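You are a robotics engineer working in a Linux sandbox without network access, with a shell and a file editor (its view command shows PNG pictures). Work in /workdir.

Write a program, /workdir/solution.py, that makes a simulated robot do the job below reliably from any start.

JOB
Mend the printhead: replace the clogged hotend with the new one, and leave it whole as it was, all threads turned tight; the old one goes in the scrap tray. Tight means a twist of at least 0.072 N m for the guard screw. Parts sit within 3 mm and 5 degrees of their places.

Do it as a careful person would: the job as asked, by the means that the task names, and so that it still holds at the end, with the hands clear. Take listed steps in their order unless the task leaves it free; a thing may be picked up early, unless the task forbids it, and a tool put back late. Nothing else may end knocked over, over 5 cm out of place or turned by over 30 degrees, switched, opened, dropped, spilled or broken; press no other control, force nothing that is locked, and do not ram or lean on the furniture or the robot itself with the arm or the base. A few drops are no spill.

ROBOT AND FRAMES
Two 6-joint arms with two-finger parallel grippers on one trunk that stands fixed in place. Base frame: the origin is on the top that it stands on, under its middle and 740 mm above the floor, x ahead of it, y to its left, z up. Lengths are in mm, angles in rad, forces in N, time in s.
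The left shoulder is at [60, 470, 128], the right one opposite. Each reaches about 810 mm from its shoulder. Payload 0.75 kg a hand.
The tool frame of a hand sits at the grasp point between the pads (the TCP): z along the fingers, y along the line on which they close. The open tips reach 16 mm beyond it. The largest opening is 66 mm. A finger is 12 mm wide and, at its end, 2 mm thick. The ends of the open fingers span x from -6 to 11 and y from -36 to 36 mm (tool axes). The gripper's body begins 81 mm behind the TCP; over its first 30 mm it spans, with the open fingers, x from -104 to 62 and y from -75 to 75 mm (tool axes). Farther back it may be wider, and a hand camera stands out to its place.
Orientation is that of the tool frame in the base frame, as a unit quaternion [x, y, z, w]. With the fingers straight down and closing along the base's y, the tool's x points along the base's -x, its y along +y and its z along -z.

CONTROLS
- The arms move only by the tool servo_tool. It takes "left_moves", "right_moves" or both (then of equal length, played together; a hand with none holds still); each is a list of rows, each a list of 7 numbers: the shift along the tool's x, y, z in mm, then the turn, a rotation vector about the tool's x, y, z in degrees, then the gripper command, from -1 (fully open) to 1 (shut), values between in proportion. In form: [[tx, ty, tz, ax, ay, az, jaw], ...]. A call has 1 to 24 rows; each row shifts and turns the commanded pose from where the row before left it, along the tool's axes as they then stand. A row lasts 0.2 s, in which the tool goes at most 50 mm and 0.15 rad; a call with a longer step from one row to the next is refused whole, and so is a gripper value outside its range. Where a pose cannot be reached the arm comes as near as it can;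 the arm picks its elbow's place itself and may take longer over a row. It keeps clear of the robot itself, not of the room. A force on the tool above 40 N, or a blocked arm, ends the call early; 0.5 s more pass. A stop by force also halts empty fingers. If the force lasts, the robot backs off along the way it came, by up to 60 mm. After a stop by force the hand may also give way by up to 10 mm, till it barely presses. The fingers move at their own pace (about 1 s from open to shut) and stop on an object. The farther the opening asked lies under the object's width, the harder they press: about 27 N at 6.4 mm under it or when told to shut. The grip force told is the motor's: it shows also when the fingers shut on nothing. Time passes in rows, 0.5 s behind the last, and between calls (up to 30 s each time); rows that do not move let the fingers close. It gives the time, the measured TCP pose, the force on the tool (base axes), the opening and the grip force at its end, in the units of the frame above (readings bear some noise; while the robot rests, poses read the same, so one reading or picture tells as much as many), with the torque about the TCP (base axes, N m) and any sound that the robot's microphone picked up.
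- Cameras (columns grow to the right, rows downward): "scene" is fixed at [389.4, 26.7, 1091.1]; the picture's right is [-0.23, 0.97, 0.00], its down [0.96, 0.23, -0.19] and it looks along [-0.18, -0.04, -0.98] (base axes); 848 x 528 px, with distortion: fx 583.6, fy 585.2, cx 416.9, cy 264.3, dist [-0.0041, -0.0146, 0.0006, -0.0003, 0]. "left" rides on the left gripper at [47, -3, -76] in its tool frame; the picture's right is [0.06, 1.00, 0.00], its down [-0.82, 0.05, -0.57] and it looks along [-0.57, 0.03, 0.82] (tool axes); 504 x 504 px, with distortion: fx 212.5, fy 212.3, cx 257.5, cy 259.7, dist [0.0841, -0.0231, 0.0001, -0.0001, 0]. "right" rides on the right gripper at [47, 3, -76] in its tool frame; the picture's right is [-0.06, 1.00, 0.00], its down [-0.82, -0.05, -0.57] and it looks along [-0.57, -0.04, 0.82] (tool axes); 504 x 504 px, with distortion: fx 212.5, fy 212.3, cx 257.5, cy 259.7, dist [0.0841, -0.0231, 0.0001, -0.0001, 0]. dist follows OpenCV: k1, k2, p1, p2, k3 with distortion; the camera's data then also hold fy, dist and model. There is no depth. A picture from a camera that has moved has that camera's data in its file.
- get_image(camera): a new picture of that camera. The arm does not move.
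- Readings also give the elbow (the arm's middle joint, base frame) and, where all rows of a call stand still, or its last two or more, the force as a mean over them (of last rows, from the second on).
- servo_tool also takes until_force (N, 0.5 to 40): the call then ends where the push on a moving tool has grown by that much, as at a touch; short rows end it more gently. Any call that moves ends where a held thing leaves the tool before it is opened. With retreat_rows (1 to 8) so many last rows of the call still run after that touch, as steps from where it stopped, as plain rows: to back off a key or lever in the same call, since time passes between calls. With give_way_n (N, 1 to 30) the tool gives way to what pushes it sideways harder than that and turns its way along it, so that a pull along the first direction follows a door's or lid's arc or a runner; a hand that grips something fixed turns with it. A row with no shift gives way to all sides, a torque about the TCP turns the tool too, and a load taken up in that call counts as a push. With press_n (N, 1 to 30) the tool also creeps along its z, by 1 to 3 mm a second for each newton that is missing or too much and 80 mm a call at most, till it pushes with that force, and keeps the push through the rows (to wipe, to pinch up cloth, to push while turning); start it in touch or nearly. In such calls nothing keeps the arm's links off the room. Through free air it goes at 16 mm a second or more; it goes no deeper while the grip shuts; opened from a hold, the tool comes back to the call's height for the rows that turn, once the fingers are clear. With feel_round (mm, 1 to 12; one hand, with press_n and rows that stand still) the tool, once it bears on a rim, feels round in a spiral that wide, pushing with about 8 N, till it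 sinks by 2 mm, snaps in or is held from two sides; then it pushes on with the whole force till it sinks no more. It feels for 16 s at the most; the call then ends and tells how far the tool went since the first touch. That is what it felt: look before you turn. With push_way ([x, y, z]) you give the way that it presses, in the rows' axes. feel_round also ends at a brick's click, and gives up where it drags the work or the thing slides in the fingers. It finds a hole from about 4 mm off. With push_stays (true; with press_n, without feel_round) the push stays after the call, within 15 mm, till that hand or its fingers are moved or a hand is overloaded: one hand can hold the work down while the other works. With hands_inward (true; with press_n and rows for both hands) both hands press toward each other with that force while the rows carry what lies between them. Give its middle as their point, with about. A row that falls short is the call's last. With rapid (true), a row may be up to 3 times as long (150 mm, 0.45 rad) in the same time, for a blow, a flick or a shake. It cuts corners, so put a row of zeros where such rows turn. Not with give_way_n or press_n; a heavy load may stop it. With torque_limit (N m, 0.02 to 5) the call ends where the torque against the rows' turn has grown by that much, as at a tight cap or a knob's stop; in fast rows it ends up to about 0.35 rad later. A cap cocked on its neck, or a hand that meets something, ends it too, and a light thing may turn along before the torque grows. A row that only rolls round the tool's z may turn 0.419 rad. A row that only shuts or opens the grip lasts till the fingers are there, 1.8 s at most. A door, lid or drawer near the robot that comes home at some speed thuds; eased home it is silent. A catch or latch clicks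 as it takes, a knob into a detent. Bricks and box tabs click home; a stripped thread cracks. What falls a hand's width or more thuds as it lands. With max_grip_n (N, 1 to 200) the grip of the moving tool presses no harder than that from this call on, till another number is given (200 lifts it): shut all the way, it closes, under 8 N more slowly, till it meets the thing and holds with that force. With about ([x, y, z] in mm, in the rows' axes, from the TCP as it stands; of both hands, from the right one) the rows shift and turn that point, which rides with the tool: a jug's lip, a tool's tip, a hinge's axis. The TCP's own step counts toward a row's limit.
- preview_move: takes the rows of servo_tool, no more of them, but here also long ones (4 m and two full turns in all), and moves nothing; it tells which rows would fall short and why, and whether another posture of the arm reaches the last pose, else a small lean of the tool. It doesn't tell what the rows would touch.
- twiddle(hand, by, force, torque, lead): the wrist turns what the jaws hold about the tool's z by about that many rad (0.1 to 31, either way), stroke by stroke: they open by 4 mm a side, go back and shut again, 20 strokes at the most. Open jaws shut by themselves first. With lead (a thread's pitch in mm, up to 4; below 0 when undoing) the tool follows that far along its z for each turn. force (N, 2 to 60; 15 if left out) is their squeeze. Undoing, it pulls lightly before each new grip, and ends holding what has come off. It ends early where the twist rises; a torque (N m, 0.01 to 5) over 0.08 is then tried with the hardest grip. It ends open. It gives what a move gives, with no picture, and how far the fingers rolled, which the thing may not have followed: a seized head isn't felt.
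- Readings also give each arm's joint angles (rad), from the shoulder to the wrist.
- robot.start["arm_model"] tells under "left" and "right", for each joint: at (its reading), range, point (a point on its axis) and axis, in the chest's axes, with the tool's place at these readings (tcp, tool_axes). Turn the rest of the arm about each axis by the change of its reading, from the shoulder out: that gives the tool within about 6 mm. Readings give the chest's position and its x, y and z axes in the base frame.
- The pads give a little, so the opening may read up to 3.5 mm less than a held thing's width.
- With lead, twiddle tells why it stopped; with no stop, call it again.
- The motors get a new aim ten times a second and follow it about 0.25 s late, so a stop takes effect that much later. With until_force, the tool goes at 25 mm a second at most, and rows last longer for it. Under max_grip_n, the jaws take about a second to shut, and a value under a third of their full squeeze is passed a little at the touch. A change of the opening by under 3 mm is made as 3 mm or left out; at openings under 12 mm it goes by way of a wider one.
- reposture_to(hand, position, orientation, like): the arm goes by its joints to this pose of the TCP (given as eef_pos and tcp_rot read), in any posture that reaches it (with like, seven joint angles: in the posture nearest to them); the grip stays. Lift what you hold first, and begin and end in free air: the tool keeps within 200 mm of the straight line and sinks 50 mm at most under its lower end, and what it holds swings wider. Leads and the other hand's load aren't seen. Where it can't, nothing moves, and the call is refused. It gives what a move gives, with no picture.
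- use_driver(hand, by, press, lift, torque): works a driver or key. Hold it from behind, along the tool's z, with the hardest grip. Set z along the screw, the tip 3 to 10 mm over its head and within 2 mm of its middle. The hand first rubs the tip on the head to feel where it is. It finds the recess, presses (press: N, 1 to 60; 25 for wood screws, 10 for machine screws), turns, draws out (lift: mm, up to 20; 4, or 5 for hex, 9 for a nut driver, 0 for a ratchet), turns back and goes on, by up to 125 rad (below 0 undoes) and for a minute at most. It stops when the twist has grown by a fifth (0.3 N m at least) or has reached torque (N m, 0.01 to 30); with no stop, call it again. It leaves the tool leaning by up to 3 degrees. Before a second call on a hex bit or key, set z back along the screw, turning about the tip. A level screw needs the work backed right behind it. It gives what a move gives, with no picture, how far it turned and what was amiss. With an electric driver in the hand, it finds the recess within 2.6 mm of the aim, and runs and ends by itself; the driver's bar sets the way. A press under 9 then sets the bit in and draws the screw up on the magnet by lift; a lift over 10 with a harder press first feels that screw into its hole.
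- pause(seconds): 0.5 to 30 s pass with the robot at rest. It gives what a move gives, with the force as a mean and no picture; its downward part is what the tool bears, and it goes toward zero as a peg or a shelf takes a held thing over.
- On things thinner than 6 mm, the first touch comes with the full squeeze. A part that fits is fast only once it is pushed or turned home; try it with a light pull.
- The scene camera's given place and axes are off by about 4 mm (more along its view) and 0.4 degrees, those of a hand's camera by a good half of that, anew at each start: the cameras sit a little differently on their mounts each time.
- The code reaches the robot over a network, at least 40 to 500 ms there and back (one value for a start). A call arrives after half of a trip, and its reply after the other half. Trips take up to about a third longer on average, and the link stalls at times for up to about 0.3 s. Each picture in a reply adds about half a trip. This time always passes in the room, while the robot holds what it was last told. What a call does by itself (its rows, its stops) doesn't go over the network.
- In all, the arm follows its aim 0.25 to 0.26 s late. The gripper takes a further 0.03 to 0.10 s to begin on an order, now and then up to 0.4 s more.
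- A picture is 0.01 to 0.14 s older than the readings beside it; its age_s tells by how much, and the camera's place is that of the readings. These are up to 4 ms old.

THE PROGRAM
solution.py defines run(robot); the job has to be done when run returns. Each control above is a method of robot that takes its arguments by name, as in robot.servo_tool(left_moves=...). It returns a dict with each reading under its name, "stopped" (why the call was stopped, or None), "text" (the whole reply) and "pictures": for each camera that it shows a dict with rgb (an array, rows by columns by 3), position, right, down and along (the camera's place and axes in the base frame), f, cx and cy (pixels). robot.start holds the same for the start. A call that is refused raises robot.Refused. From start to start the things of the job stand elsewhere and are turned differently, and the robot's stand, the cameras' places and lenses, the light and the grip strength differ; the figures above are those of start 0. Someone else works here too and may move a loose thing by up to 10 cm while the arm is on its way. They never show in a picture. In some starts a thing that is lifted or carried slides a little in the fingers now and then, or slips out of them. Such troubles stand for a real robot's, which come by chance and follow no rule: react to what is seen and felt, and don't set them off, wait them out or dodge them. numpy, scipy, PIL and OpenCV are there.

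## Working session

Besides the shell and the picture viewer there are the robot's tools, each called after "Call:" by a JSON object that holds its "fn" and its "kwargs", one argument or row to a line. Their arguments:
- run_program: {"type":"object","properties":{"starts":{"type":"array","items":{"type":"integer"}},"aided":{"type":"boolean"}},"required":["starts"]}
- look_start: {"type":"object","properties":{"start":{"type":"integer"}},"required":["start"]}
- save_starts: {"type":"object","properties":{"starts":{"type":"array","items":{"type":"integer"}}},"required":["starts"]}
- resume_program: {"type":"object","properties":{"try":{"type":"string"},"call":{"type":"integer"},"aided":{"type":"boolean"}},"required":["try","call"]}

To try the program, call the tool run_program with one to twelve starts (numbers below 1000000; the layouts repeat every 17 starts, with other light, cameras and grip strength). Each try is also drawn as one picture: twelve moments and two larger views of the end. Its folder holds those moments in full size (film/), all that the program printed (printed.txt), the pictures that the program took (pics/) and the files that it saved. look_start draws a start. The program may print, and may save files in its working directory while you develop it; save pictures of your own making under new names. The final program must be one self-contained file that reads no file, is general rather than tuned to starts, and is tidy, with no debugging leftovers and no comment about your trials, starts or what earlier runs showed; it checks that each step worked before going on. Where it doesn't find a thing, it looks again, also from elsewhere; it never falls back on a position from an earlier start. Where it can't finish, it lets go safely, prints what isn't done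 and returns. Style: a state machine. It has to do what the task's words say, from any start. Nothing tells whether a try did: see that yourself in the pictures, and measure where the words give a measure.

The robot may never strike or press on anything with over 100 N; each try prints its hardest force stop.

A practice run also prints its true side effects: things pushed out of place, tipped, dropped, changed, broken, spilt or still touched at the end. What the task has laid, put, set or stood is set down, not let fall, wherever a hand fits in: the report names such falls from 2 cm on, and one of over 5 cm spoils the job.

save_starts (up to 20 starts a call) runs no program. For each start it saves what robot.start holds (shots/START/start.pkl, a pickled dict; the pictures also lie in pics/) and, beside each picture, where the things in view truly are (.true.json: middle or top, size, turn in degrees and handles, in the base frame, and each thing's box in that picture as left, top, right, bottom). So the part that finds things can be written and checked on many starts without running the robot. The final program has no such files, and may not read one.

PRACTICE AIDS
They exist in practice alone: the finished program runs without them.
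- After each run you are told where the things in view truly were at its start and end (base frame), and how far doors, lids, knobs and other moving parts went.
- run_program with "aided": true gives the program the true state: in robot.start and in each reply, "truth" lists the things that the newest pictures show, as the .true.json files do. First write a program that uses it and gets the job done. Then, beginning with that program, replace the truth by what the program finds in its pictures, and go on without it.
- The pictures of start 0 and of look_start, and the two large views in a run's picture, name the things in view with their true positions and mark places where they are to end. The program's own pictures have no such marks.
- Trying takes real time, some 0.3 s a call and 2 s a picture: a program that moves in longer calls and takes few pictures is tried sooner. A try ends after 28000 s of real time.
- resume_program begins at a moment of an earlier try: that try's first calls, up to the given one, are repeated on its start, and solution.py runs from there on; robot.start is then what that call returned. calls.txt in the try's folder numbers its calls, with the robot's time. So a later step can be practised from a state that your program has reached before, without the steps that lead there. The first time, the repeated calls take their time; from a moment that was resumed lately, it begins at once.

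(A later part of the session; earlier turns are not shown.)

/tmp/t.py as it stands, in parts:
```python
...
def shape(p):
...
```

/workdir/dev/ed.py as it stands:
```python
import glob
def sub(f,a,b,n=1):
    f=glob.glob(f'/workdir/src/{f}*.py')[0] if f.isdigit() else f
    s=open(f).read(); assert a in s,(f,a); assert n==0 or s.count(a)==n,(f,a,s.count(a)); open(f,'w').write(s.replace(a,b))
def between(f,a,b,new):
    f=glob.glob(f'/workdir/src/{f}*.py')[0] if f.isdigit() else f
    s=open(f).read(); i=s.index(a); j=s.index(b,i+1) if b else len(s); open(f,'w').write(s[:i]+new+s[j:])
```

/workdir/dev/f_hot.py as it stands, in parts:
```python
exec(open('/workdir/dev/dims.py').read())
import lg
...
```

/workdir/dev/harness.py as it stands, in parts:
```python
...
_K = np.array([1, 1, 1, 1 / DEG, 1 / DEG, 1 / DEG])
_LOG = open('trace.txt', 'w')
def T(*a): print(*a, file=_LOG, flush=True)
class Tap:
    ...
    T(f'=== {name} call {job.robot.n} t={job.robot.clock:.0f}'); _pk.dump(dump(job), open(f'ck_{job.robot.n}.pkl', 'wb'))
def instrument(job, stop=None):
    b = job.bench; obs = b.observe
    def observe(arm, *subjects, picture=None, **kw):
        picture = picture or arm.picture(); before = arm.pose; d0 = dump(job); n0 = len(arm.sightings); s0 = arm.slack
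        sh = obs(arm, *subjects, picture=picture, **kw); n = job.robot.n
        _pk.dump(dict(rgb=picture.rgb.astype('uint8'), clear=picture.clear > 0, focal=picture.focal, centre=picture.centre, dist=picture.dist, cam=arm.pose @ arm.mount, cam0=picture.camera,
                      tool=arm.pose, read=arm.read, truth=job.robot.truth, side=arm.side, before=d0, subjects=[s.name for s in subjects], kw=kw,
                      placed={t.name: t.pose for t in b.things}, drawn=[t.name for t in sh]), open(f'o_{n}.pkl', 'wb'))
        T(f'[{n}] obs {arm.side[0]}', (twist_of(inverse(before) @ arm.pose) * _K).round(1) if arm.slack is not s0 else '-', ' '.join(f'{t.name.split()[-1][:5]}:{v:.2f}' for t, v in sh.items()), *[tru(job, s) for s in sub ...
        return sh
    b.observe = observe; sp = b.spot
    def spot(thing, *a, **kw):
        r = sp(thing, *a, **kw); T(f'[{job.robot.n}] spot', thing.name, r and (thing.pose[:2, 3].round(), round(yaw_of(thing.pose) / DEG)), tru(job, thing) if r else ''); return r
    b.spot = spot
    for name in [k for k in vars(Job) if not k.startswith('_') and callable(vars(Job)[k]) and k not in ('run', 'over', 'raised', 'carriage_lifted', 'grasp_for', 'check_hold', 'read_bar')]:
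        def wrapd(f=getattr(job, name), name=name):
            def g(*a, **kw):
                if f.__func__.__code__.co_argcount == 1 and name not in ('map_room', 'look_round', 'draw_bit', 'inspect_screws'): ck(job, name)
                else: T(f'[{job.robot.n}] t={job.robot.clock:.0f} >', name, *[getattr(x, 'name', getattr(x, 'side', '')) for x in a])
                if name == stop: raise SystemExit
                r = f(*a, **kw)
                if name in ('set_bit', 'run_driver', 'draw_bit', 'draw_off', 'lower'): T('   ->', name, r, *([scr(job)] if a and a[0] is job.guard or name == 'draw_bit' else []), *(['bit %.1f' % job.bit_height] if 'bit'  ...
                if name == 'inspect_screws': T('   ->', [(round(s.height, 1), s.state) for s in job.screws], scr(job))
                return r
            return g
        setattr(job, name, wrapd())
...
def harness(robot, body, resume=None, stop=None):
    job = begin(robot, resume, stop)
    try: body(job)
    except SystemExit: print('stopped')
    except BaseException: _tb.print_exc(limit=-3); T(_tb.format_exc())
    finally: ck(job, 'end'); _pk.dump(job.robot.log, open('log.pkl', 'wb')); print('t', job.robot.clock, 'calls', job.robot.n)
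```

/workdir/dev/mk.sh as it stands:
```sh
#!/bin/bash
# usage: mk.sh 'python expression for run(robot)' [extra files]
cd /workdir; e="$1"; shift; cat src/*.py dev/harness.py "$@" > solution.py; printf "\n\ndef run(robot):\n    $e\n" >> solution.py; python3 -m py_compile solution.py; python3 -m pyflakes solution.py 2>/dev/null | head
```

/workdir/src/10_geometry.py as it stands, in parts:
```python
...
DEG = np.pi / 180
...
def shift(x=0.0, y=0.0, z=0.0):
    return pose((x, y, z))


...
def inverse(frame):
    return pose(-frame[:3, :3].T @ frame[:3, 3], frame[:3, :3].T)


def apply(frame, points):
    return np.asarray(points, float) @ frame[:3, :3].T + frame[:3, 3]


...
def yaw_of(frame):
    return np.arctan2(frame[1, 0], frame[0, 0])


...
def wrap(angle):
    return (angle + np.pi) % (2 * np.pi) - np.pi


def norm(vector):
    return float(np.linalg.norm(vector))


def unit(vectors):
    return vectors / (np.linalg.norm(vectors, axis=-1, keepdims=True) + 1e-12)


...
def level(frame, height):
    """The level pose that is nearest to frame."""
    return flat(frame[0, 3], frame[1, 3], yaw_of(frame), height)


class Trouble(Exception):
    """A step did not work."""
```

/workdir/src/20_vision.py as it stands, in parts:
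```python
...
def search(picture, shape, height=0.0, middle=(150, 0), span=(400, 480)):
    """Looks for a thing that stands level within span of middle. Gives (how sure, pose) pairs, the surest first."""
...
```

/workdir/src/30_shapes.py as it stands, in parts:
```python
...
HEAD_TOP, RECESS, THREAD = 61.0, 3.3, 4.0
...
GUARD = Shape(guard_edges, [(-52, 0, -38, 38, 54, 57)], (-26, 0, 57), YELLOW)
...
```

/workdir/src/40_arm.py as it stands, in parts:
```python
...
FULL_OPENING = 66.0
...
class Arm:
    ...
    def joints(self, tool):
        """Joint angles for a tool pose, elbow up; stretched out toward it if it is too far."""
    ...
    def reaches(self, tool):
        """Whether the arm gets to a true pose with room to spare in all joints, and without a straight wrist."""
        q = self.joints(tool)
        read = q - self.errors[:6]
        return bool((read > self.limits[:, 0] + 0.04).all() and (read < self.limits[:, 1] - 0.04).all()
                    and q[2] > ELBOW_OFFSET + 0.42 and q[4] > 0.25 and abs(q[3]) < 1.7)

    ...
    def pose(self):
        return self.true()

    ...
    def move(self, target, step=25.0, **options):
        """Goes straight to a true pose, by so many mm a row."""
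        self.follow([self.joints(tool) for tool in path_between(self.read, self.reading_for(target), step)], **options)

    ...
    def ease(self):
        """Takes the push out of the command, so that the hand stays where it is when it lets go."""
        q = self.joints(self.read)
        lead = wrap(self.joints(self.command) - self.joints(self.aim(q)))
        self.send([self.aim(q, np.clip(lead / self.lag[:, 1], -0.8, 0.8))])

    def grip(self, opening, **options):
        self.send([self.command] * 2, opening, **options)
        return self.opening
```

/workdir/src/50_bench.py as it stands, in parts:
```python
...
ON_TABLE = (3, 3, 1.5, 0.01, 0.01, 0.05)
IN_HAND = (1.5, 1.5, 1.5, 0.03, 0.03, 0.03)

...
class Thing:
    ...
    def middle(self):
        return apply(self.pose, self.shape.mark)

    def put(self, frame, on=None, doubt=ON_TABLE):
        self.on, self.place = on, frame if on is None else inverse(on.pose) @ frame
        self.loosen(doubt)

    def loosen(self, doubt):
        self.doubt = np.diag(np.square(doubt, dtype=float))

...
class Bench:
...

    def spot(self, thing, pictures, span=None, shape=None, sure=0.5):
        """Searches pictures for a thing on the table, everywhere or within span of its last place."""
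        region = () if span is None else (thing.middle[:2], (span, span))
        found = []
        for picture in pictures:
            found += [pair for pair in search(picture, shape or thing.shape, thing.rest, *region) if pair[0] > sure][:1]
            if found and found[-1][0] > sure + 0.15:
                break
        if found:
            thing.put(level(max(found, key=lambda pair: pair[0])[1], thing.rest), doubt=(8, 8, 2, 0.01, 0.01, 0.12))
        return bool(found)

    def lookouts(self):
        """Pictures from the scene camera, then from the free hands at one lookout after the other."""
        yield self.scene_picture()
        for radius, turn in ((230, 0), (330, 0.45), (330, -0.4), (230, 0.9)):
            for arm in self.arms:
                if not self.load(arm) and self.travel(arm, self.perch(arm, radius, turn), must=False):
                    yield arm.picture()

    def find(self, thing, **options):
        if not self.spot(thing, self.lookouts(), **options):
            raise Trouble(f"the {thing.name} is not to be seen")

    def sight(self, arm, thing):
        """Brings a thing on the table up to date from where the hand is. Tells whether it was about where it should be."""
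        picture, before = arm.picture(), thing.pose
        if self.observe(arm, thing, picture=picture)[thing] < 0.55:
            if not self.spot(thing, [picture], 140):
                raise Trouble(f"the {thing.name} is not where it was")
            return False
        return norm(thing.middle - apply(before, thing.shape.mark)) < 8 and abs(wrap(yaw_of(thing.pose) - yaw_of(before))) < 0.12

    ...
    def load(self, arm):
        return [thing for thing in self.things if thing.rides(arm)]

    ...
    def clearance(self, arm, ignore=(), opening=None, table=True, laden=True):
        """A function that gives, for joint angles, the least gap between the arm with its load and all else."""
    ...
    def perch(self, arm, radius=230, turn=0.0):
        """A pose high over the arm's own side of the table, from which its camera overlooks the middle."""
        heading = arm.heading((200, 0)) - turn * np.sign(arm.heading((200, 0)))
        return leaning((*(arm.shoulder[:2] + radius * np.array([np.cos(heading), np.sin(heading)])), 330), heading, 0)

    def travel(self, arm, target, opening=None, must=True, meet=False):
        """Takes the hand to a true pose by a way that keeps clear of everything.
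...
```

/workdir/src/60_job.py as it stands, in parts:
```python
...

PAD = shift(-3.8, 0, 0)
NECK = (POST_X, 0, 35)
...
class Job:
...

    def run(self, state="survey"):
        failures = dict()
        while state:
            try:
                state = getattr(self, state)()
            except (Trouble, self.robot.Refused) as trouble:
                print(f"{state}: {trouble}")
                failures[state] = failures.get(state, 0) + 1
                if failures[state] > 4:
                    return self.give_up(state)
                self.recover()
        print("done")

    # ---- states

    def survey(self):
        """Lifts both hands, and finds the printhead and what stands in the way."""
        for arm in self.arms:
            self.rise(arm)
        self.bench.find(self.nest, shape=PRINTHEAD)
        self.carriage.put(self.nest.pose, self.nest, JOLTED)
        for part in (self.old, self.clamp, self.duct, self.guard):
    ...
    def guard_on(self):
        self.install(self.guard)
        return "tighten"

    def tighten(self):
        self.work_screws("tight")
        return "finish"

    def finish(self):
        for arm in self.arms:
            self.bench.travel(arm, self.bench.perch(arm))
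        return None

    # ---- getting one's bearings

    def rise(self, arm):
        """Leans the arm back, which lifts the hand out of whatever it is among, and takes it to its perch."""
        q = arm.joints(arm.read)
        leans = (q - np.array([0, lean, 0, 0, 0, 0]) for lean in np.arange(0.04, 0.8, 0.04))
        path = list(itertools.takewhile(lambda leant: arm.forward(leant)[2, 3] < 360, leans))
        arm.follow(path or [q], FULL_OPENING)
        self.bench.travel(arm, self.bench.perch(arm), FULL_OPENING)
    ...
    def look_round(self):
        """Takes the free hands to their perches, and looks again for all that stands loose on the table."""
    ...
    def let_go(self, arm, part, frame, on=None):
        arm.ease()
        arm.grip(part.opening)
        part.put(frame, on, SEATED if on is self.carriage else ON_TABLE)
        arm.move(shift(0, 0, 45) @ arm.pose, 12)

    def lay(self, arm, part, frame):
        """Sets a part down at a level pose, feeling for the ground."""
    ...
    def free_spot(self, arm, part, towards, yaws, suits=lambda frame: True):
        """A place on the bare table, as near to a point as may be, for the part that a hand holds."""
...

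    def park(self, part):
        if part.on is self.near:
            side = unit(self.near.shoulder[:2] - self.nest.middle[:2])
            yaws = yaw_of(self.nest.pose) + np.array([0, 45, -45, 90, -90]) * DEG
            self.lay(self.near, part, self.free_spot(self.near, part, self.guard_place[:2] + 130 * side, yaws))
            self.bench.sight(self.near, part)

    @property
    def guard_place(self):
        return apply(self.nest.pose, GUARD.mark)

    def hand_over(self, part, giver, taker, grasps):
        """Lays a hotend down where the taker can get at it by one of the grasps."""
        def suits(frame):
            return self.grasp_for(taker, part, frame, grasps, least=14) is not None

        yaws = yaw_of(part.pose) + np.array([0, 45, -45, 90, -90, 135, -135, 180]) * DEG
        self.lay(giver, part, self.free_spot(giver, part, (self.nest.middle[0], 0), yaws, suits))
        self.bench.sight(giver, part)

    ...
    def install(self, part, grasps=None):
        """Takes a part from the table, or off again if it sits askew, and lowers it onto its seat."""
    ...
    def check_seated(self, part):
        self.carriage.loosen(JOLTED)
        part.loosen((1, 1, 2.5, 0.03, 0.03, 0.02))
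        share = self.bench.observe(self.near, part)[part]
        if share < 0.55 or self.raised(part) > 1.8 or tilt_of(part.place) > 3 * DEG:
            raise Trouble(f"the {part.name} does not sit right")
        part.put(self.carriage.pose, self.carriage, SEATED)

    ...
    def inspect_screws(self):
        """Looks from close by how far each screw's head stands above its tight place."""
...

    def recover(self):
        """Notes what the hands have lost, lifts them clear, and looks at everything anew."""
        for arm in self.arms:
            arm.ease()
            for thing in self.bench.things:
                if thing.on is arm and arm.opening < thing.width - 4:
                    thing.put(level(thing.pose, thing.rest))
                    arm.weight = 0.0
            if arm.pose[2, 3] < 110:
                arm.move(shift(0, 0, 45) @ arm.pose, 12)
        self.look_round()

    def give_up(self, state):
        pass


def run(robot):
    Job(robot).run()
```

Call:
{"fn": "resume_program", "kwargs": {
  "try": "057_start2",
  "call": 434,
  "aided": true
}}

```text
start 2: the program crashed; ended at 551 s after 0 calls; force stops 0; side effects: none; picture: runs/058_start2/film.png
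truly, at the start (base frame, mm): new hotend middle [41.0, -123.0, 11.0], turned -133.0 degrees; neck clamp middle [181.0, 70.0, 35.0], turned -90.0 degrees; fan duct middle [162.0, 70.0, 29.0], turned -90.0 degrees; small fan middle [159.0, 70.0, 49.0], turned -90.0 degrees; fan guard middle [162.0, 70.0, 53.0], turned -90.0 degrees; guard screw middle [181.0, 40.0, 54.0], turned -90.0 degrees; clogged hotend middle [156.0, 70.0, 23.0], turned -90.0 degrees; scrap tray top [68.0, -275.0, 4.0], turned -90.0 degrees; electric cross screwdriver middle [247.0, -191.0, 159.0], turned -111.0 degrees; cross screwdriver middle [276.0, -113.0, 101.0], turned -111.0 degrees; way bar (green end pushed in: it drives in; red: o middle [252.0, -193.0, 108.0], slid to -5.0 (shut -5.0, open 5.0); leaflet middle [482.0, 96.0, 133.0], turned -84.0 degrees; tool block middle [261.0, -151.0, 35.0], turned -111.0 degrees; printhead carriage middle [188.0, 70.0, 30.0], turned -90.0 degrees; scrap tray middle [68.0, -275.0, 13.0], turned -90.0 degrees
truly, at the end (base frame, mm): new hotend middle [157.0, 69.0, 23.0], turned -90.0 degrees; neck clamp middle [181.0, 70.0, 35.0], turned -90.0 degrees; fan duct middle [163.0, 69.0, 29.0], turned -90.0 degrees; small fan middle [160.0, 69.0, 49.0], turned -90.0 degrees; fan guard middle [106.0, 209.0, 3.0], turned -89.0 degrees; clogged hotend middle [72.0, -280.0, 15.0], turned -178.0 degrees; scrap tray top [68.0, -275.0, 4.0], turned -90.0 degrees; printhead carriage middle [188.0, 70.0, 30.0], turned -90.0 degrees; cross screwdriver middle [276.0, -113.0, 101.0], turned -111.0 degrees; electric cross screwdriver middle [247.0, -194.0, 159.0], turned -110.0 degrees; screw block middle [48.0, 240.0, 7.0], turned -90.0 degrees; tool block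 middle [261.0, -151.0, 35.0], turned -111.0 degrees; way bar (green end pushed in: it drives in; red: o middle [251.0, -195.0, 108.0], slid to -5.0 (shut -5.0, open 5.0); electric cross screwdriver shaft middle [245.0, -191.0, 55.0], turned to 10284.2 degrees (shut 0.0, open 360.0); leaflet middle [482.0, 96.0, 133.0], turned -84.0 degrees; scrap tray middle [68.0, -275.0, 13.0], turned -90.0 degrees
truly, parts that move: way bar (green end pushed in: it drives in; red: o slides from -5 (shut) to 5 (open) mm: -5 at the start, -5 to -5 on the way, -5 at the end; electric cross screwdriver shaft turns from 0 (shut) to 360 (open) degrees: 10284.2 at the start, 10284.2 to 10284.2 on the way, 10284.2 at the end
Traceback (most recent call last):
  File "solution.py", line 1952, in run
    harness(robot, body, resume=('057',434))
    ~~~~~~~^^^^^^^^^^^^^^^^^^^^^^^^^^^^^^^^^
  File "solution.py", line 1941, in harness
    job = begin(robot, resume, stop)
  File "solution.py", line 1936, in begin
    robot.start = _pk.load(open('/workdir/shots/2/start.pkl', 'rb')); job = Job(robot); undump(job, d, reply)
                                                                                        ~~~~~~^^^^^^^^^^^^^^^
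  File "solution.py", line 1897, in undump
    a.note(reply); assert norm(a.read[:3, 3] - v['read'][:3, 3]) < 5, 'replay differs from the checkpoint'
                          ^^^^^^^^^^^^^^^^^^^^^^^^^^^^^^^^^^^^^^^^^^
AssertionError: replay differs from the checkpoint
```

```bash
cd /workdir; cat > /tmp/e.py <<'E'
import sys; sys.path.insert(0,'/workdir/dev')
from ed import *
between('50','    def spot(self','    def lookouts','''    def spot(self, thing, pictures, span=None, shape=None, sure=0.5):
        """Searches pictures for a thing on the table, everywhere or within span of its last place.

        A thing that was seen from close by and is still there keeps its pose.
        """
        region = () if span is None else (thing.middle[:2], (span, span))
        found = []
        for picture in pictures:
            found += [pair for pair in search(picture, shape or thing.shape, thing.rest, *region) if pair[0] > sure]
            if any(share > sure + 0.15 for share, _ in found):
                break
        if not found:
            return False

        def merit(pair):
            return pair[0] - (0 if thing.place is None else 0.04 * abs(wrap(yaw_of(pair[1]) - yaw_of(thing.pose))))

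        frame = level(max(found, key=merit)[1], thing.rest)
        if thing.place is None or thing.doubt[0, 0] > 4 ** 2 or norm(apply(frame, thing.shape.mark) - thing.middle) > 15:
            thing.put(frame, doubt=SPOTTED)
        return True

''')
sub('50','''IN_HAND = (''','''SPOTTED = (8, 8, 2, 0.01, 0.01, 0.12)
IN_HAND = (''')
between('50','        if self.observe(arm, thing, picture=picture)[thing] < 0.55:','        return norm(thing.middle','''        share = self.observe(arm, thing, picture=picture)[thing]
        if share < 0.7:
            seen = thing.place, thing.doubt
            thing.loosen(SPOTTED)
            if self.spot(thing, [picture], 140) and self.observe(arm, thing, picture=picture)[thing] > max(share + 0.1, 0.55):
                return False
            thing.place, thing.doubt = seen
            if share < 0.5:
                thing.loosen(SPOTTED)
                raise Trouble(f"the {thing.name} is not where it was")
''')
between('60','    def finish(self):','    # ---- getting one','''    def finish(self):
        """Takes the hands clear, and has a last look at the printhead and the tray."""
        self.check_seated(self.guard)
        self.bench.travel(self.near, self.bench.perch(self.near), FULL_OPENING)
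        self.bench.travel(self.far, self.bench.perch(self.far), FULL_OPENING)
        return None

''')
between('60','    def recover(self):','def run(robot)','''    def recover(self):
        """Notes what the hands have lost, takes them clear, and looks at everything anew."""
        for arm in self.arms:
            arm.ease()
            for thing in [thing for thing in self.bench.things if thing.on is arm]:
                if arm.opening < thing.width - 4:
                    thing.put(level(thing.pose, thing.rest), doubt=SPOTTED)
                    arm.weight = 0.0
                elif isinstance(thing, Part) and self.on_guides(thing):
                    self.let_go(arm, thing, self.carriage.pose, self.carriage)
        for arm in (self.near, self.far):
            self.back_off(arm)
        self.look_round()

    def on_guides(self, part):
        place = apply(inverse(self.carriage.pose) @ part.pose, NECK) - NECK
        return norm(place[:2]) < 2 and place[2] < part.meets - 3

    def back_off(self, arm):
        """Draws a hand out from among things: an empty one backward, a laden one upward."""
        laden = bool(self.bench.load(arm))
        gap = self.bench.clearance(arm)
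        if not laden:
            arm.grip(min(arm.opening + 14, FULL_OPENING), max_grip_n=200)
        for _ in range(4):
            target = shift(0, 0, 25) @ arm.pose if laden else arm.pose @ shift(0, 0, -25)
            if gap(arm.joints(arm.pose)) > 12 or not arm.reaches(target):
                break
            arm.move(target, 7, touch=True)

    def give_up(self, state):
        """Puts down what the hands hold, takes them clear, and tells what is left to do."""
        for arm in self.arms:
            for thing in [thing for thing in self.bench.things if thing.on is arm]:
                for _ in range(3):
                    if thing.on is arm:
                        self.attempt(self.stow_driver if thing is self.driver else lambda: self.park(thing, arm))
            self.attempt(lambda: self.bench.travel(arm, self.bench.perch(arm)))
        print("Not done:", ", ".join(STEPS[list(STEPS).index(state):]))

    def attempt(self, step):
        """Gives what a step gives; if it fails, says why and recovers as far as that goes."""
        for action in (step, self.recover, self.recover):
            try:
                return action()
            except (Trouble, self.robot.Refused) as trouble:
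                print("Trouble:", trouble)


''')
between('60','    def run(self, state','    # ---- states','''    def run(self, state="survey"):
        failures = dict.fromkeys(STEPS, 0)
        while state != "done":
            following = self.attempt(getattr(self, state))
            failures[state] += following is None or following != "done" and STEPS.index(following) <= STEPS.index(state)
            if failures[state] > 5:
                return self.give_up(state)
            state = following or state
        print("Done: the new hotend is in, the guard screws are tight, and the clogged hotend lies in the scrap tray.")

''')
sub('60','''        self.bench.travel(self.far, self.bench.perch(self.far), FULL_OPENING)
        return None
''','''        self.bench.travel(self.far, self.bench.perch(self.far), FULL_OPENING)
        return "done"
''')
sub('60','STEPS[list(STEPS).index(state):]','STEPS[STEPS.index(state):]')
sub('60','PAD = shift(','''STEPS = ("survey", "calibrate", "unscrew", "guard_off", "duct_off", "clamp_off", "old_out", "scrap", "fetch_new", "new_in",
         "clamp_on", "duct_on", "guard_on", "tighten", "finish")
PAD = shift(''')
between('60','    def park(self, part):','    @property\n    def guard_place','''    def park(self, part, arm):
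        """Lays the part that a hand holds on the table, on that hand's side of the printhead."""
        if part.on is arm:
            side = unit(arm.shoulder[:2] - self.nest.middle[:2])
            yaws = yaw_of(self.nest.pose) + np.array([0, 45, -45, 90, -90]) * DEG
            self.lay(arm, part, self.free_spot(arm, part, apply(self.nest.pose, GUARD.mark)[:2] + 130 * side, yaws))
            self.bench.sight(arm, part)

''')
between('60','    @property\n    def guard_place','    def hand_over','')
for p in ('guard','duct','clamp'): sub('60',f'self.park(self.{p})',f'self.park(self.{p}, self.near)')
sub('60','''        self.install(self.guard)
''','''        self.install(self.guard)
        self.inspect_screws()
        if max(screw.height for screw in self.screws) > THREAD + 1.7:
            raise Trouble("a screw has not found its post")
''')
sub('dev/harness.py',"'over', 'raised',","'over', 'raised', 'attempt', 'on_guides',")
sub('dev/harness.py',"def instrument(job, stop=None):","""def instrument(job, stop=None):
    global print
    if getattr(print, '__name__', '') != 'both':
        plain = print
        def both(*a, file=None, **k):
            plain(*a, file=file, **k)
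            if file is None: plain(f'[{job.robot.n}] ##', *a, file=_LOG, flush=True)
        print = both""")
E
python3 /tmp/e.py; sed -i "s/^    global print$/    global print/; s/^_LOG = open/from builtins import print\n_LOG = open/" dev/harness.py; dev/mk.sh "harness(robot, lambda j: j.run())"
```

```text
(no output)
```

Call:
{"fn": "run_program", "kwargs": {
  "starts": [2,1],
  "aided": true
}}

```text
start 2: the program ran to its end; ended at 685 s after 510 calls; force stops 0; side effects: none; picture: runs/059_start2/film.png
truly, at the start (base frame, mm): new hotend middle [41.0, -123.0, 11.0], turned -133.0 degrees; neck clamp middle [181.0, 70.0, 35.0], turned -90.0 degrees; fan duct middle [162.0, 70.0, 29.0], turned -90.0 degrees; small fan middle [159.0, 70.0, 49.0], turned -90.0 degrees; fan guard middle [162.0, 70.0, 53.0], turned -90.0 degrees; guard screw middle [181.0, 40.0, 54.0], turned -90.0 degrees; clogged hotend middle [156.0, 70.0, 23.0], turned -90.0 degrees; scrap tray top [68.0, -275.0, 4.0], turned -90.0 degrees; electric cross screwdriver middle [247.0, -191.0, 159.0], turned -111.0 degrees; cross screwdriver middle [276.0, -113.0, 101.0], turned -111.0 degrees; way bar (green end pushed in: it drives in; red: o middle [252.0, -193.0, 108.0], slid to -5.0 (shut -5.0, open 5.0); leaflet middle [482.0, 96.0, 133.0], turned -84.0 degrees; tool block middle [261.0, -151.0, 35.0], turned -111.0 degrees; printhead carriage middle [188.0, 70.0, 30.0], turned -90.0 degrees; scrap tray middle [68.0, -275.0, 13.0], turned -90.0 degrees
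truly, at the end (base frame, mm): new hotend middle [41.0, -123.0, 11.0], turned -133.0 degrees; neck clamp middle [35.0, 147.0, 5.0], turned -135.0 degrees; fan duct middle [213.0, 205.0, 19.0], turned -90.0 degrees; small fan middle [210.0, 205.0, 39.0], turned -90.0 degrees; fan guard middle [124.0, 222.0, 3.0], turned -90.0 degrees; guard screw middle [142.0, 253.0, 7.0], turned -99.0 degrees; guard screw middle [142.0, 193.0, 7.0], turned 18.0 degrees; clogged hotend middle [169.0, -42.0, 11.0], turned 160.0 degrees; scrap tray top [68.0, -275.0, 4.0], turned -90.0 degrees; electric cross screwdriver middle [243.0, -191.0, 159.0], turned -109.0 degrees; way bar (green end pushed in: it drives in; red: o middle [249.0, -193.0, 109.0], slid to -5.0 (shut -5.0, open 5.0); cross screwdriver middle [276.0, -113.0, 101.0], turned -111.0 degrees; electric cross screwdriver shaft middle [246.0, -191.0, 55.0], turned to 9603.8 degrees (shut 0.0, open 360.0); scrap tray middle [68.0, -275.0, 13.0], turned -90.0 degrees; screw block middle [48.0, 240.0, 7.0], turned -90.0 degrees; tool block middle [261.0, -151.0, 35.0], turned -111.0 degrees
truly, parts that move: way bar (green end pushed in: it drives in; red: o slides from -5 (shut) to 5 (open) mm: -5 at the start, -5 to -5 on the way, -5 at the end; electric cross screwdriver shaft turns from 0 (shut) to 360 (open) degrees: -0 at the start, -0 to 9603.8 on the way, 9603.8 at the end
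Trouble: the clogged hotend does not come off
Trouble: stopped in row 1 (right hand): the held thing left the tool; the commanded pose is now the measured one
Trouble: the clogged hotend is not where it was
Trouble: the clogged hotend is not where it was
Trouble: the clogged hotend is not where it was
Trouble: the clogged hotend is not where it was
Trouble: the clogged hotend is not where it was
Not done: scrap, fetch_new, new_in, clamp_on, duct_on, guard_on, tighten, finish
t 685.5 calls 510

start 1: the program ran to its end; ended at 593 s after 464 calls; force stops 8, the hardest at 64 N; side effects: ph carriage was pushed out of place; ph clamp is still touched; picture: runs/059_start1/film.png
truly, at the start (base frame, mm): new hotend middle [149.0, -201.0, 11.0], turned -4.0 degrees; fan duct middle [112.0, 120.0, 29.0], turned -90.0 degrees; small fan middle [109.0, 120.0, 49.0], turned -90.0 degrees; fan guard middle [112.0, 120.0, 53.0], turned -90.0 degrees; guard screw middle [131.0, 150.0, 54.0], turned -90.0 degrees; clogged hotend middle [106.0, 120.0, 23.0], turned -90.0 degrees; scrap tray top [18.0, -225.0, 4.0], turned -90.0 degrees; cross screwdriver middle [296.0, -169.0, 101.0], turned -103.0 degrees; electric cross screwdriver middle [277.0, -250.0, 159.0], turned -103.0 degrees; leaflet middle [435.0, 142.0, 133.0], turned -81.0 degrees; way bar (green end pushed in: it drives in; red: o middle [282.0, -252.0, 108.0], slid to -5.0 (shut -5.0, open 5.0); tool block middle [286.0, -209.0, 35.0], turned -103.0 degrees; electric cross screwdriver shaft middle [277.0, -251.0, 55.0], turned to -0.0 degrees (shut 0.0, open 360.0); printhead carriage middle [138.0, 120.0, 30.0], turned -90.0 degrees; scrap tray middle [18.0, -225.0, 13.0], turned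 -90.0 degrees; screw block middle [-2.0, 290.0, 7.0], turned -90.0 degrees
truly, at the end (base frame, mm): new hotend middle [149.0, -201.0, 11.0], turned -4.0 degrees; neck clamp middle [131.0, 252.0, 314.0], turned -74.0 degrees; fan duct middle [172.0, 252.0, 19.0], turned -90.0 degrees; small fan middle [169.0, 252.0, 39.0], turned -90.0 degrees; fan guard middle [82.0, 252.0, 3.0], turned -90.0 degrees; guard screw middle [102.0, 280.0, 7.0], turned 180.0 degrees; guard screw middle [102.0, 220.0, 7.0], turned -140.0 degrees; clogged hotend middle [105.0, 247.0, 301.0], turned -76.0 degrees; scrap tray top [18.0, -225.0, 4.0], turned -90.0 degrees; printhead carriage middle [136.0, 255.0, 304.0], turned -74.0 degrees; electric cross screwdriver middle [276.0, -248.0, 159.0], turned -102.0 degrees; way bar (green end pushed in: it drives in; red: o middle [281.0, -250.0, 109.0], slid to -5.0 (shut -5.0, open 5.0); cross screwdriver middle [296.0, -169.0, 101.0], turned -103.0 degrees; electric cross screwdriver shaft middle [276.0, -250.0, 55.0], turned to 8678.8 degrees (shut 0.0, open 360.0); tool block middle [286.0, -209.0, 35.0], turned -103.0 degrees; scrap tray middle [18.0, -225.0, 13.0], turned -90.0 degrees
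truly, parts that move: way bar (green end pushed in: it drives in; red: o slides from -5 (shut) to 5 (open) mm: -5 at the start, -5 to -5 on the way, -5 at the end; electric cross screwdriver shaft turns from 0 (shut) to 360 (open) degrees: -0 at the start, -0 to 8678.8 on the way, 8678.8 at the end
Trouble: the neck clamp does not come off
Trouble: stopped in row 4 (left hand): the force on the tool passed its limit at 54 N (the readings are from after the stop); the commanded pose is now the measured one
Trouble: stopped in row 4 (left hand): the force on the tool passed its limit at 55 N (the readings are from after the stop); the commanded pose is now the measured one
Trouble: stopped in row 4 (left hand): the force on the tool passed its limit at 53 N (the readings are from after the stop); the commanded pose is now the measured one
Trouble: stopped in row 4 (left hand): the force on the tool passed its limit at 48 N (the readings are from after the stop); the commanded pose is now the measured one
Trouble: stopped in row 4 (left hand): the force on the tool passed its limit at 49 N (the readings are from after the stop); the commanded pose is now the measured one
Trouble: stopped in row 3 (left hand): the force on the tool passed its limit at 49 N (the readings are from after the stop); the commanded pose is now the measured one
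Trouble: stopped in row 4 (left hand): the force on the tool passed its limit at 48 N (the readings are from after the stop); the commanded pose is now the measured one
Trouble: stopped in row 3 (left hand): the force on the tool passed its limit at 64 N (the readings are from after the stop); the commanded pose is now the measured one
Not done: clamp_off, old_out, scrap, fetch_new, new_in, clamp_on, duct_on, guard_on, tighten, finish
t 593.2 calls 464
```

```bash
cd /workdir; cat > dev/tr.sh <<'E'
#!/bin/bash
# compact trace: tr.sh NNN[_startK] [from-pattern] [to-pattern]
sed -E 's/array//g; s/ +/ /g; s/\[ /[/g; s/ \]/]/g; s/:0\.([0-9][0-9])/\1/g; s/:1\.00/99/g; s/\.0([],])/\1/g; s/\. / /g; s/\.\]/]/g; s/np.float64//g; s/ screw0*\b//; s/\(.H., \(([^)]*)\)\)/H\1/g' /workdir/runs/$1*/trace.txt | sed -n "/${2:-.}/,${3:+/}${3:-\$}${3:+/}p"
E
cat > dev/st.sh <<'E'
#!/bin/bash
# step summary
dev/tr.sh "$@" | grep -E '^===|->|##|!!' | cut -c1-170
E
chmod +x dev/st.sh; dev/st.sh 059_start2; dev/tr.sh 059_start2 '=== old_out' | cut -c1-210 | head -100
```

```text
=== survey call 0 t=0
=== calibrate call 8 t=11
=== unscrew call 33 t=62
=== take_driver call 33 t=62
 -> set_bit False bit 1.1
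 -> draw_bit None [([181, 100, 54], -90, 0), ([181, 40, 54], -89, 0)] bit 1.1
 -> set_bit True bit 2.1
 -> run_driver True bit 4.3
 -> draw_bit None [([181, 100, 54], -90, 0), ([181, 39, 58], 28, 0)] bit 9.2
 -> set_bit True bit 2.6
 -> run_driver True bit 4.9
 -> draw_bit None [([181, 99, 60], -102, 0), ([181, 39, 58], 28, 0)] bit 7.4
=== stow_driver call 123 t=191
 -> [((4.2), 'loose'), ((4.2), 'loose')] [([181, 100, 58], -99, 0), ([181, 39, 58], 28, 0)]
=== guard_off call 140 t=216
 -> draw_off True [([181, 98, 73], -99, 1), ([182, 39, 73], 18, 1)]
=== duct_off call 167 t=248
 -> draw_off True
=== clamp_off call 191 t=280
 -> draw_off True
=== old_out call 215 t=312
 -> draw_off False
 -> draw_off False
 -> draw_off False
 -> draw_off False
 -> draw_off False
 -> draw_off False
[318] ## Trouble: the clogged hotend does not come off
=== recover call 318 t=421
=== old_out call 327 t=429
 -> draw_off False
 -> draw_off False
 -> draw_off False
 -> draw_off False
 -> draw_off True
=== scrap call 423 t=538
[435] !! None stopped in row 1 (right hand): the held thing left the tool; the commanded pose is now the measured one
[435] ## Trouble: stopped in row 1 (right hand): the held thing left the tool; the commanded pose is now the measured one
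=== recover call 435 t=555
=== scrap call 444 t=563
[447] ## Trouble: the clogged hotend is not where it was
=== recover call 447 t=575
=== scrap call 456 t=584
[461] ## Trouble: the clogged hotend is not where it was
=== recover call 461 t=598
=== scrap call 470 t=608
[473] ## Trouble: the clogged hotend is not where it was
=== recover call 473 t=620
=== scrap call 482 t=629
[487] ## Trouble: the clogged hotend is not where it was
=== recover call 487 t=644
=== scrap call 496 t=653
[499] ## Trouble: the clogged hotend is not where it was
=== recover call 499 t=665
[510] ## Not done: scrap, fetch_new, new_in, clamp_on, duct_on, guard_on, tighten, finish
=== end call 510 t=686
[510] ## t 685.5 calls 510
=== old_out call 215 t=312
[215] t=312 > map_room
[220] t=316 > remove clogged hotend
[220] t=316 > take left clogged hotend 
[222] obs l [-0.7 -0.8 -0.1 0.2 -0.1 0] print88 carri94 hoten64
[224] obs l [-0.1 -0.2 0.1 0 0.1 -0] print92 carri97 hoten58 est[155.6 72.3 22.5] true[157 70 23] y-89.5/-90.0 t0.1/0 H[-51.6, -0.1, 27.6]
[230] t=329 > draw_off clogged hotend
[232] obs l [0.1 0.1 0.2 0 0 0] print92 carri96 hoten65 est[155.5 71.8 25.2] true[157 69 28] y-89.9/-91.0 t3.3/0 H[-51.1, -0.2, 31.9]
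[232] obs l [-0 0 0 0 0 0] print92 carri88 hoten33 est[156.2 70.2 28] true[157 69 28] y-89.2/-91.0 t0.1/0 H[-50.7, -2.1, 33.8]
[233] t=332 > let_go left clogged hotend carriage
 -> draw_off False
[236] t=335 > take left clogged hotend 
[238] obs l [-0.1 0.1 -0.2 -0.1 -0 -0] print96 carri97 hoten69
[240] obs l [-0.3 -0.3 0 0 -0 0] print89 carri96 hoten56 est[156 71.8 22.5] true[157 70 23] y-89.5/-90.0 t0.1/0 H[-51.3, 0 , 27.7]
[246] t=346 > draw_off clogged hotend
[248] obs l [0.1 -0.3 0.2 -0 0.1 0] print91 carri96 hoten53 est[156 70.4 27.7] true[157 68 31] y-89.2/-91.0 t2.2/0 H[-50.7, -1.2, 34.1]
[248] obs l [-0 -0.1 -0 -0.1 0 -0] print91 carri86 hoten53 est[152.9 62.8 27.1] true[157 68 31] y-113.5/-91.0 t1.7/0 H[-52.3, -0.8, 33.1]
[250] obs l [0.3 0.2 -0 -0 0 0] print93 carri74 hoten59 est[156.8 73.1 28.8] true[158 71 33] y-89.4/-90.0 t2.0/0 H[-49.9, 1.3, 35]
[250] obs l [-0 -0 -0 -0 0 0] print95 carri75 hoten26 est[156.6 73.2 29.4] true[158 71 33] y-88.8/-90.0 t1.9/0 H[-50 , 1.4, 35.6]
[251] t=350 > let_go left clogged hotend carriage
 -> draw_off False
[254] t=354 > take left clogged hotend 
[256] obs l [-0.4 -0.2 -0.4 -0.1 -0 -0.1] print90 carri94 hoten66
[258] obs l [0.1 -0.1 0.4 0 -0 0] print89 carri99 hoten61 est[155.6 71.7 22.6] true[156 70 23] y-89.8/-90.0 t0.1/0 H[-51.6, 0 , 27.7]
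[264] t=365 > draw_off clogged hotend
[266] obs l [0.1 0.1 -0.1 -0 0 0.1] print87 carri92 hoten61 est[155.8 71.3 28.6] true[157 69 30] y-87.3/-90.0 t1.7/0 H[-50.9, -0.9, 34.5]
[266] obs l [-0 -0 -0 -0 0 0] print89 carri76 hoten13 est[156.2 70.6 30.3] true[157 69 30] y-89.9/-90.0 t0.2/0 H[-50.7, -0.8, 35.7]
[268] obs l [-0.2 0 -0.1 -0 0 -0] print95 carri88 hoten57 est[155.6 71.8 30.2] true[157 69 33] y-86.8/-90.0 t2.7/0 H[-51 , -0.2, 36.3]
[268] obs l [-0 -0 0 -0 0 -0] print94 carri75 hoten25 est[155.7 71.8 31.4] true[157 69 33] y-87.0/-90.0 t1.8/0 H[-50.9, -0.3, 37.2]
[269] t=369 > let_go left clogged hotend carriage
 -> draw_off False
[272] t=373 > take left clogged hotend 
[274] obs l [0 -0.1 0.1 0 -0 -0] print91 carri91 hoten61
[276] obs l [-0.3 -0 0 -0 0 -0] print94 carri97 hoten65 est[155.7 71.6 22.7] true[157 69 23] y-89.2/-90.0 t0.1/0 H[-51.4, -0 , 27.7]
[278] t=378 > draw_off clogged hotend
[280] obs l [0.3 0 -0 0 -0.1 0] print93 carri99 hoten50 est[155.7 71.1 27] true[157 69 31] y-88.5/-89.0 t2.8/0 H[-50.8, -0.7, 33.3]
[280] obs l [0 0 -0 0 -0 0] print93 carri85 hoten47 est[153.8 65.3 25.3] true[157 69 31] y-106.1/-89.0 t5.6/0 H[-51.7, -0.4, 31.8]
[281] t=381 > let_go left clogged hotend carriage
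 -> draw_off False
[284] t=385 > take left clogged hotend 
[286] obs l [-0.3 -0.2 0.1 0 0.1 -0.1] print91 carri97 hoten61
[288] obs l [0.1 0.1 -0.2 0 -0 0] print92 carri94 hoten67 est[155.7 72 22.6] true[157 70 23] y-89.2/-89.0 t0.1/0 H[-51.4, 0.1, 27.7]
[294] t=396 > draw_off clogged hotend
[296] obs l [0.1 -0.2 0.5 -0 0 0] print85 carri96 hoten58 est[155.8 73.2 27.5] true[157 70 30] y-87.0/-90.0 t2.7/0 H[-50.8, 0.8, 33.8]
[296] obs l [-0 -0 0 -0 0 0] print85 carri85 hoten48 est[153.5 66.2 23.1] true[157 70 30] y-108.0/-90.0 t6.3/0 H[-52 , 1.2, 29.8]
[297] t=399 > let_go left clogged hotend carriage
 -> draw_off False
[300] t=402 > take left clogged hotend 
[302] obs l [-0.2 -0.1 -0.4 -0 0 -0.1] print89 carri97 hoten66
[304] obs l [-0.2 0.1 0.1 0 -0.1 0] print87 carri97 hoten62 est[155.9 72.6 22.5] true[157 71 23] y-90.3/-91.0 t0.1/0 H[-51.4, 0.4, 27.7]
[310] t=413 > draw_off clogged hotend
[312] obs l [0.2 -0 -0 -0.1 0.1 -0] print92 carri96 hoten58 est[155.9 72.3 27.5] true[157 70 30] y-89.1/-92.0 t2.2/0 H[-50.9, 0.1, 34]
[312] obs l [-0 -0 0 -0 0 0] print92 carri73 hoten28 est[156 71.3 30] true[157 70 30] y-90.1/-92.0 t0.2/0 H[-50.9, -0.5, 35.9]
[314] obs l [-0.1 0 -0 0.1 -0 0] print94 carri99 hoten57 est[155.8 73.2 29.5] true[157 70 33] y-89.0/-92.0 t3.1/0 H[-51.2, 1.2, 36]
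[314] obs l [-0 0 0 0 0 0] print94 carri88 hoten26 est[155.6 73.2 30.3] true[157 70 33] y-89.4/-92.0 t2.2/0 H[-51.4, 1.1, 36.5]
[315] t=418 > let_go left clogged hotend carriage
 -> draw_off False
[318] ## Trouble: the clogged hotend does not come off
=== recover call 318 t=421
[320] t=423 > back_off left
[321] t=424 > back_off right
[322] t=425 > look_round
[327] spot new hotend False 
[327] spot neck clamp (([38., 142]), -44) est[32.8 147 5.8] true[35 147 5] y-134.3/-135.0 t0.1/0
[327] spot fan duct (([237., 208]), 1) est[210.8 207.6 19.3] true[213 205 19] y-89.3/-90.0 t0.2/0
[327] spot fan guard (([148., 225]), 1) est[121.7 224.2 3.4] true[124 222 3] y-89.1/-90.0 t0.2/0
[327] spot electric driver (([248., -189]), -19) est[247.9 -189 6.4] true[247 -191 6] y-108.8/None t1.8/[-0.03, 0, 1]
[327] spot tool block (([247., -190]), -21) est[261.9 -149.8 35.7] true[261 -151 35] y-110.8/-111.0 t0.4/0
[327] spot scrap tray (([73., -272]), -89) est[73.5 -271.5 13] true[68 -275 13] y-178.7/-90.0 t0.0/0
[327] spot leaflet (([559., 303]), -83) 
=== old_out call 327 t=429
[327] t=429 > map_room
[332] t=438 > remove clogged hotend
[332] t=438 > take left clogged hotend 
[334] obs l [0.2 -0.3 -0.4 -0.2 -0.1 -0] print86 carri91 hoten69
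[336] obs l [-0.1 -0.1 0 -0 0 0] print90 carri87 hoten57 est[155.7 73 22.6] true[157 71 23] y-90.6/-92.0 t0.1/0 H[-51.5, 0.4, 27.7]
[342] t=451 > draw_off clogged hotend
[344] obs l [0.1 0.1 0.3 0.1 -0 -0] print81 carri92 hoten50 est[155.7 74.1 27.6] true[157 71 29] y-89.1/-92.0 t1.6/1 H[-51 , 1.5, 33.9]
[344] obs l [0 0.1 0 0.1 -0 0] print85 carri95 hoten15 est[156 73.2 28.6] true[157 71 29] y-90.5/-92.0 t0.3/1 H[-50.8, 0.9, 34.5]
[346] obs l [0 0.1 -0.1 0 0 0] print93 carri90 hoten54 est[155.6 74.1 30.2] true[157 71 34] y-88.8/-92.0 t2.8/0 H[-51 , 1.4, 36.7]
[346] obs l [-0 0 0 -0 -0 -0] print92 carri77 hoten24 est[155.7 74.1 32] true[157 71 34] y-89.2/-92.0 t1.5/0 H[-51.1, 1.3, 38]
[347] t=456 > let_go left clogged hotend carriage
 -> draw_off False
[350] t=459 > take left clogged hotend 
[352] obs l [-0.3 -0.1 -0 -0 0 -0] print92 carri91 hoten67
[354] obs l [-0.2 -0.2 -0 0.1 0.1 0] print90 carri97 hoten56 est[155.8 73.2 22.7] true[157 71 23] y-90.1/-92.0 t0.0/0 H[-51.3, 0.4, 27.8]
[360] t=470 > draw_off clogged hotend
[362] obs l [0.2 0.1 0.2 -0 -0 0] print96 carri99 hoten59 est[155.7 72.9 27.2] true[157 71 30] y-89.7/-91.0 t2.7/0 H[-50.7, 0.6, 33.8]
[362] obs l [0 -0 -0 -0 -0 0] print96 carri95 hoten28 est[156.2 72.6 30.3] true[157 71 30] y-90.2/-91.0 t0.2/0 H[-50.5, 0.6, 36.1]
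[363] t=473 > let_go left clogged hotend carriage
 -> draw_off False
[366] t=476 > take left clogged hotend 
[368] obs l [0.1 -0.3 -0.2 0.1 0.1 0.1] print94 carri91 hoten64
[370] obs l [-0.2 0.3 -0.2 -0 -0 -0.1] print90 carri97 hoten62 est[155.4 72.2 22.5] true[156 70 23] y-89.4/-90.0 t0.2/0 H[-51.6, -0.2, 27.6]
[376] t=487 > draw_off clogged hotend
[378] obs l [0 0 0.7 -0 -0 -0] print91 carri99 hoten58 est[155.8 72.4 26.9] true[157 70 31] y-89.0/-90.0 t3.0/1 H[-50.5, 0.2, 33.5]
[378] obs l [0 -0 0 -0 -0 0] print91 carri88 hoten46 est[154.4 68.1 21.7] true[157 70 31] y-101.9/-90.0 t15.2/1 H[-50.4, 0.8, 30.9]
[379] t=490 > let_go left clogged hotend carriage
 -> draw_off False
[382] t=494 > take left clogged hotend 
```

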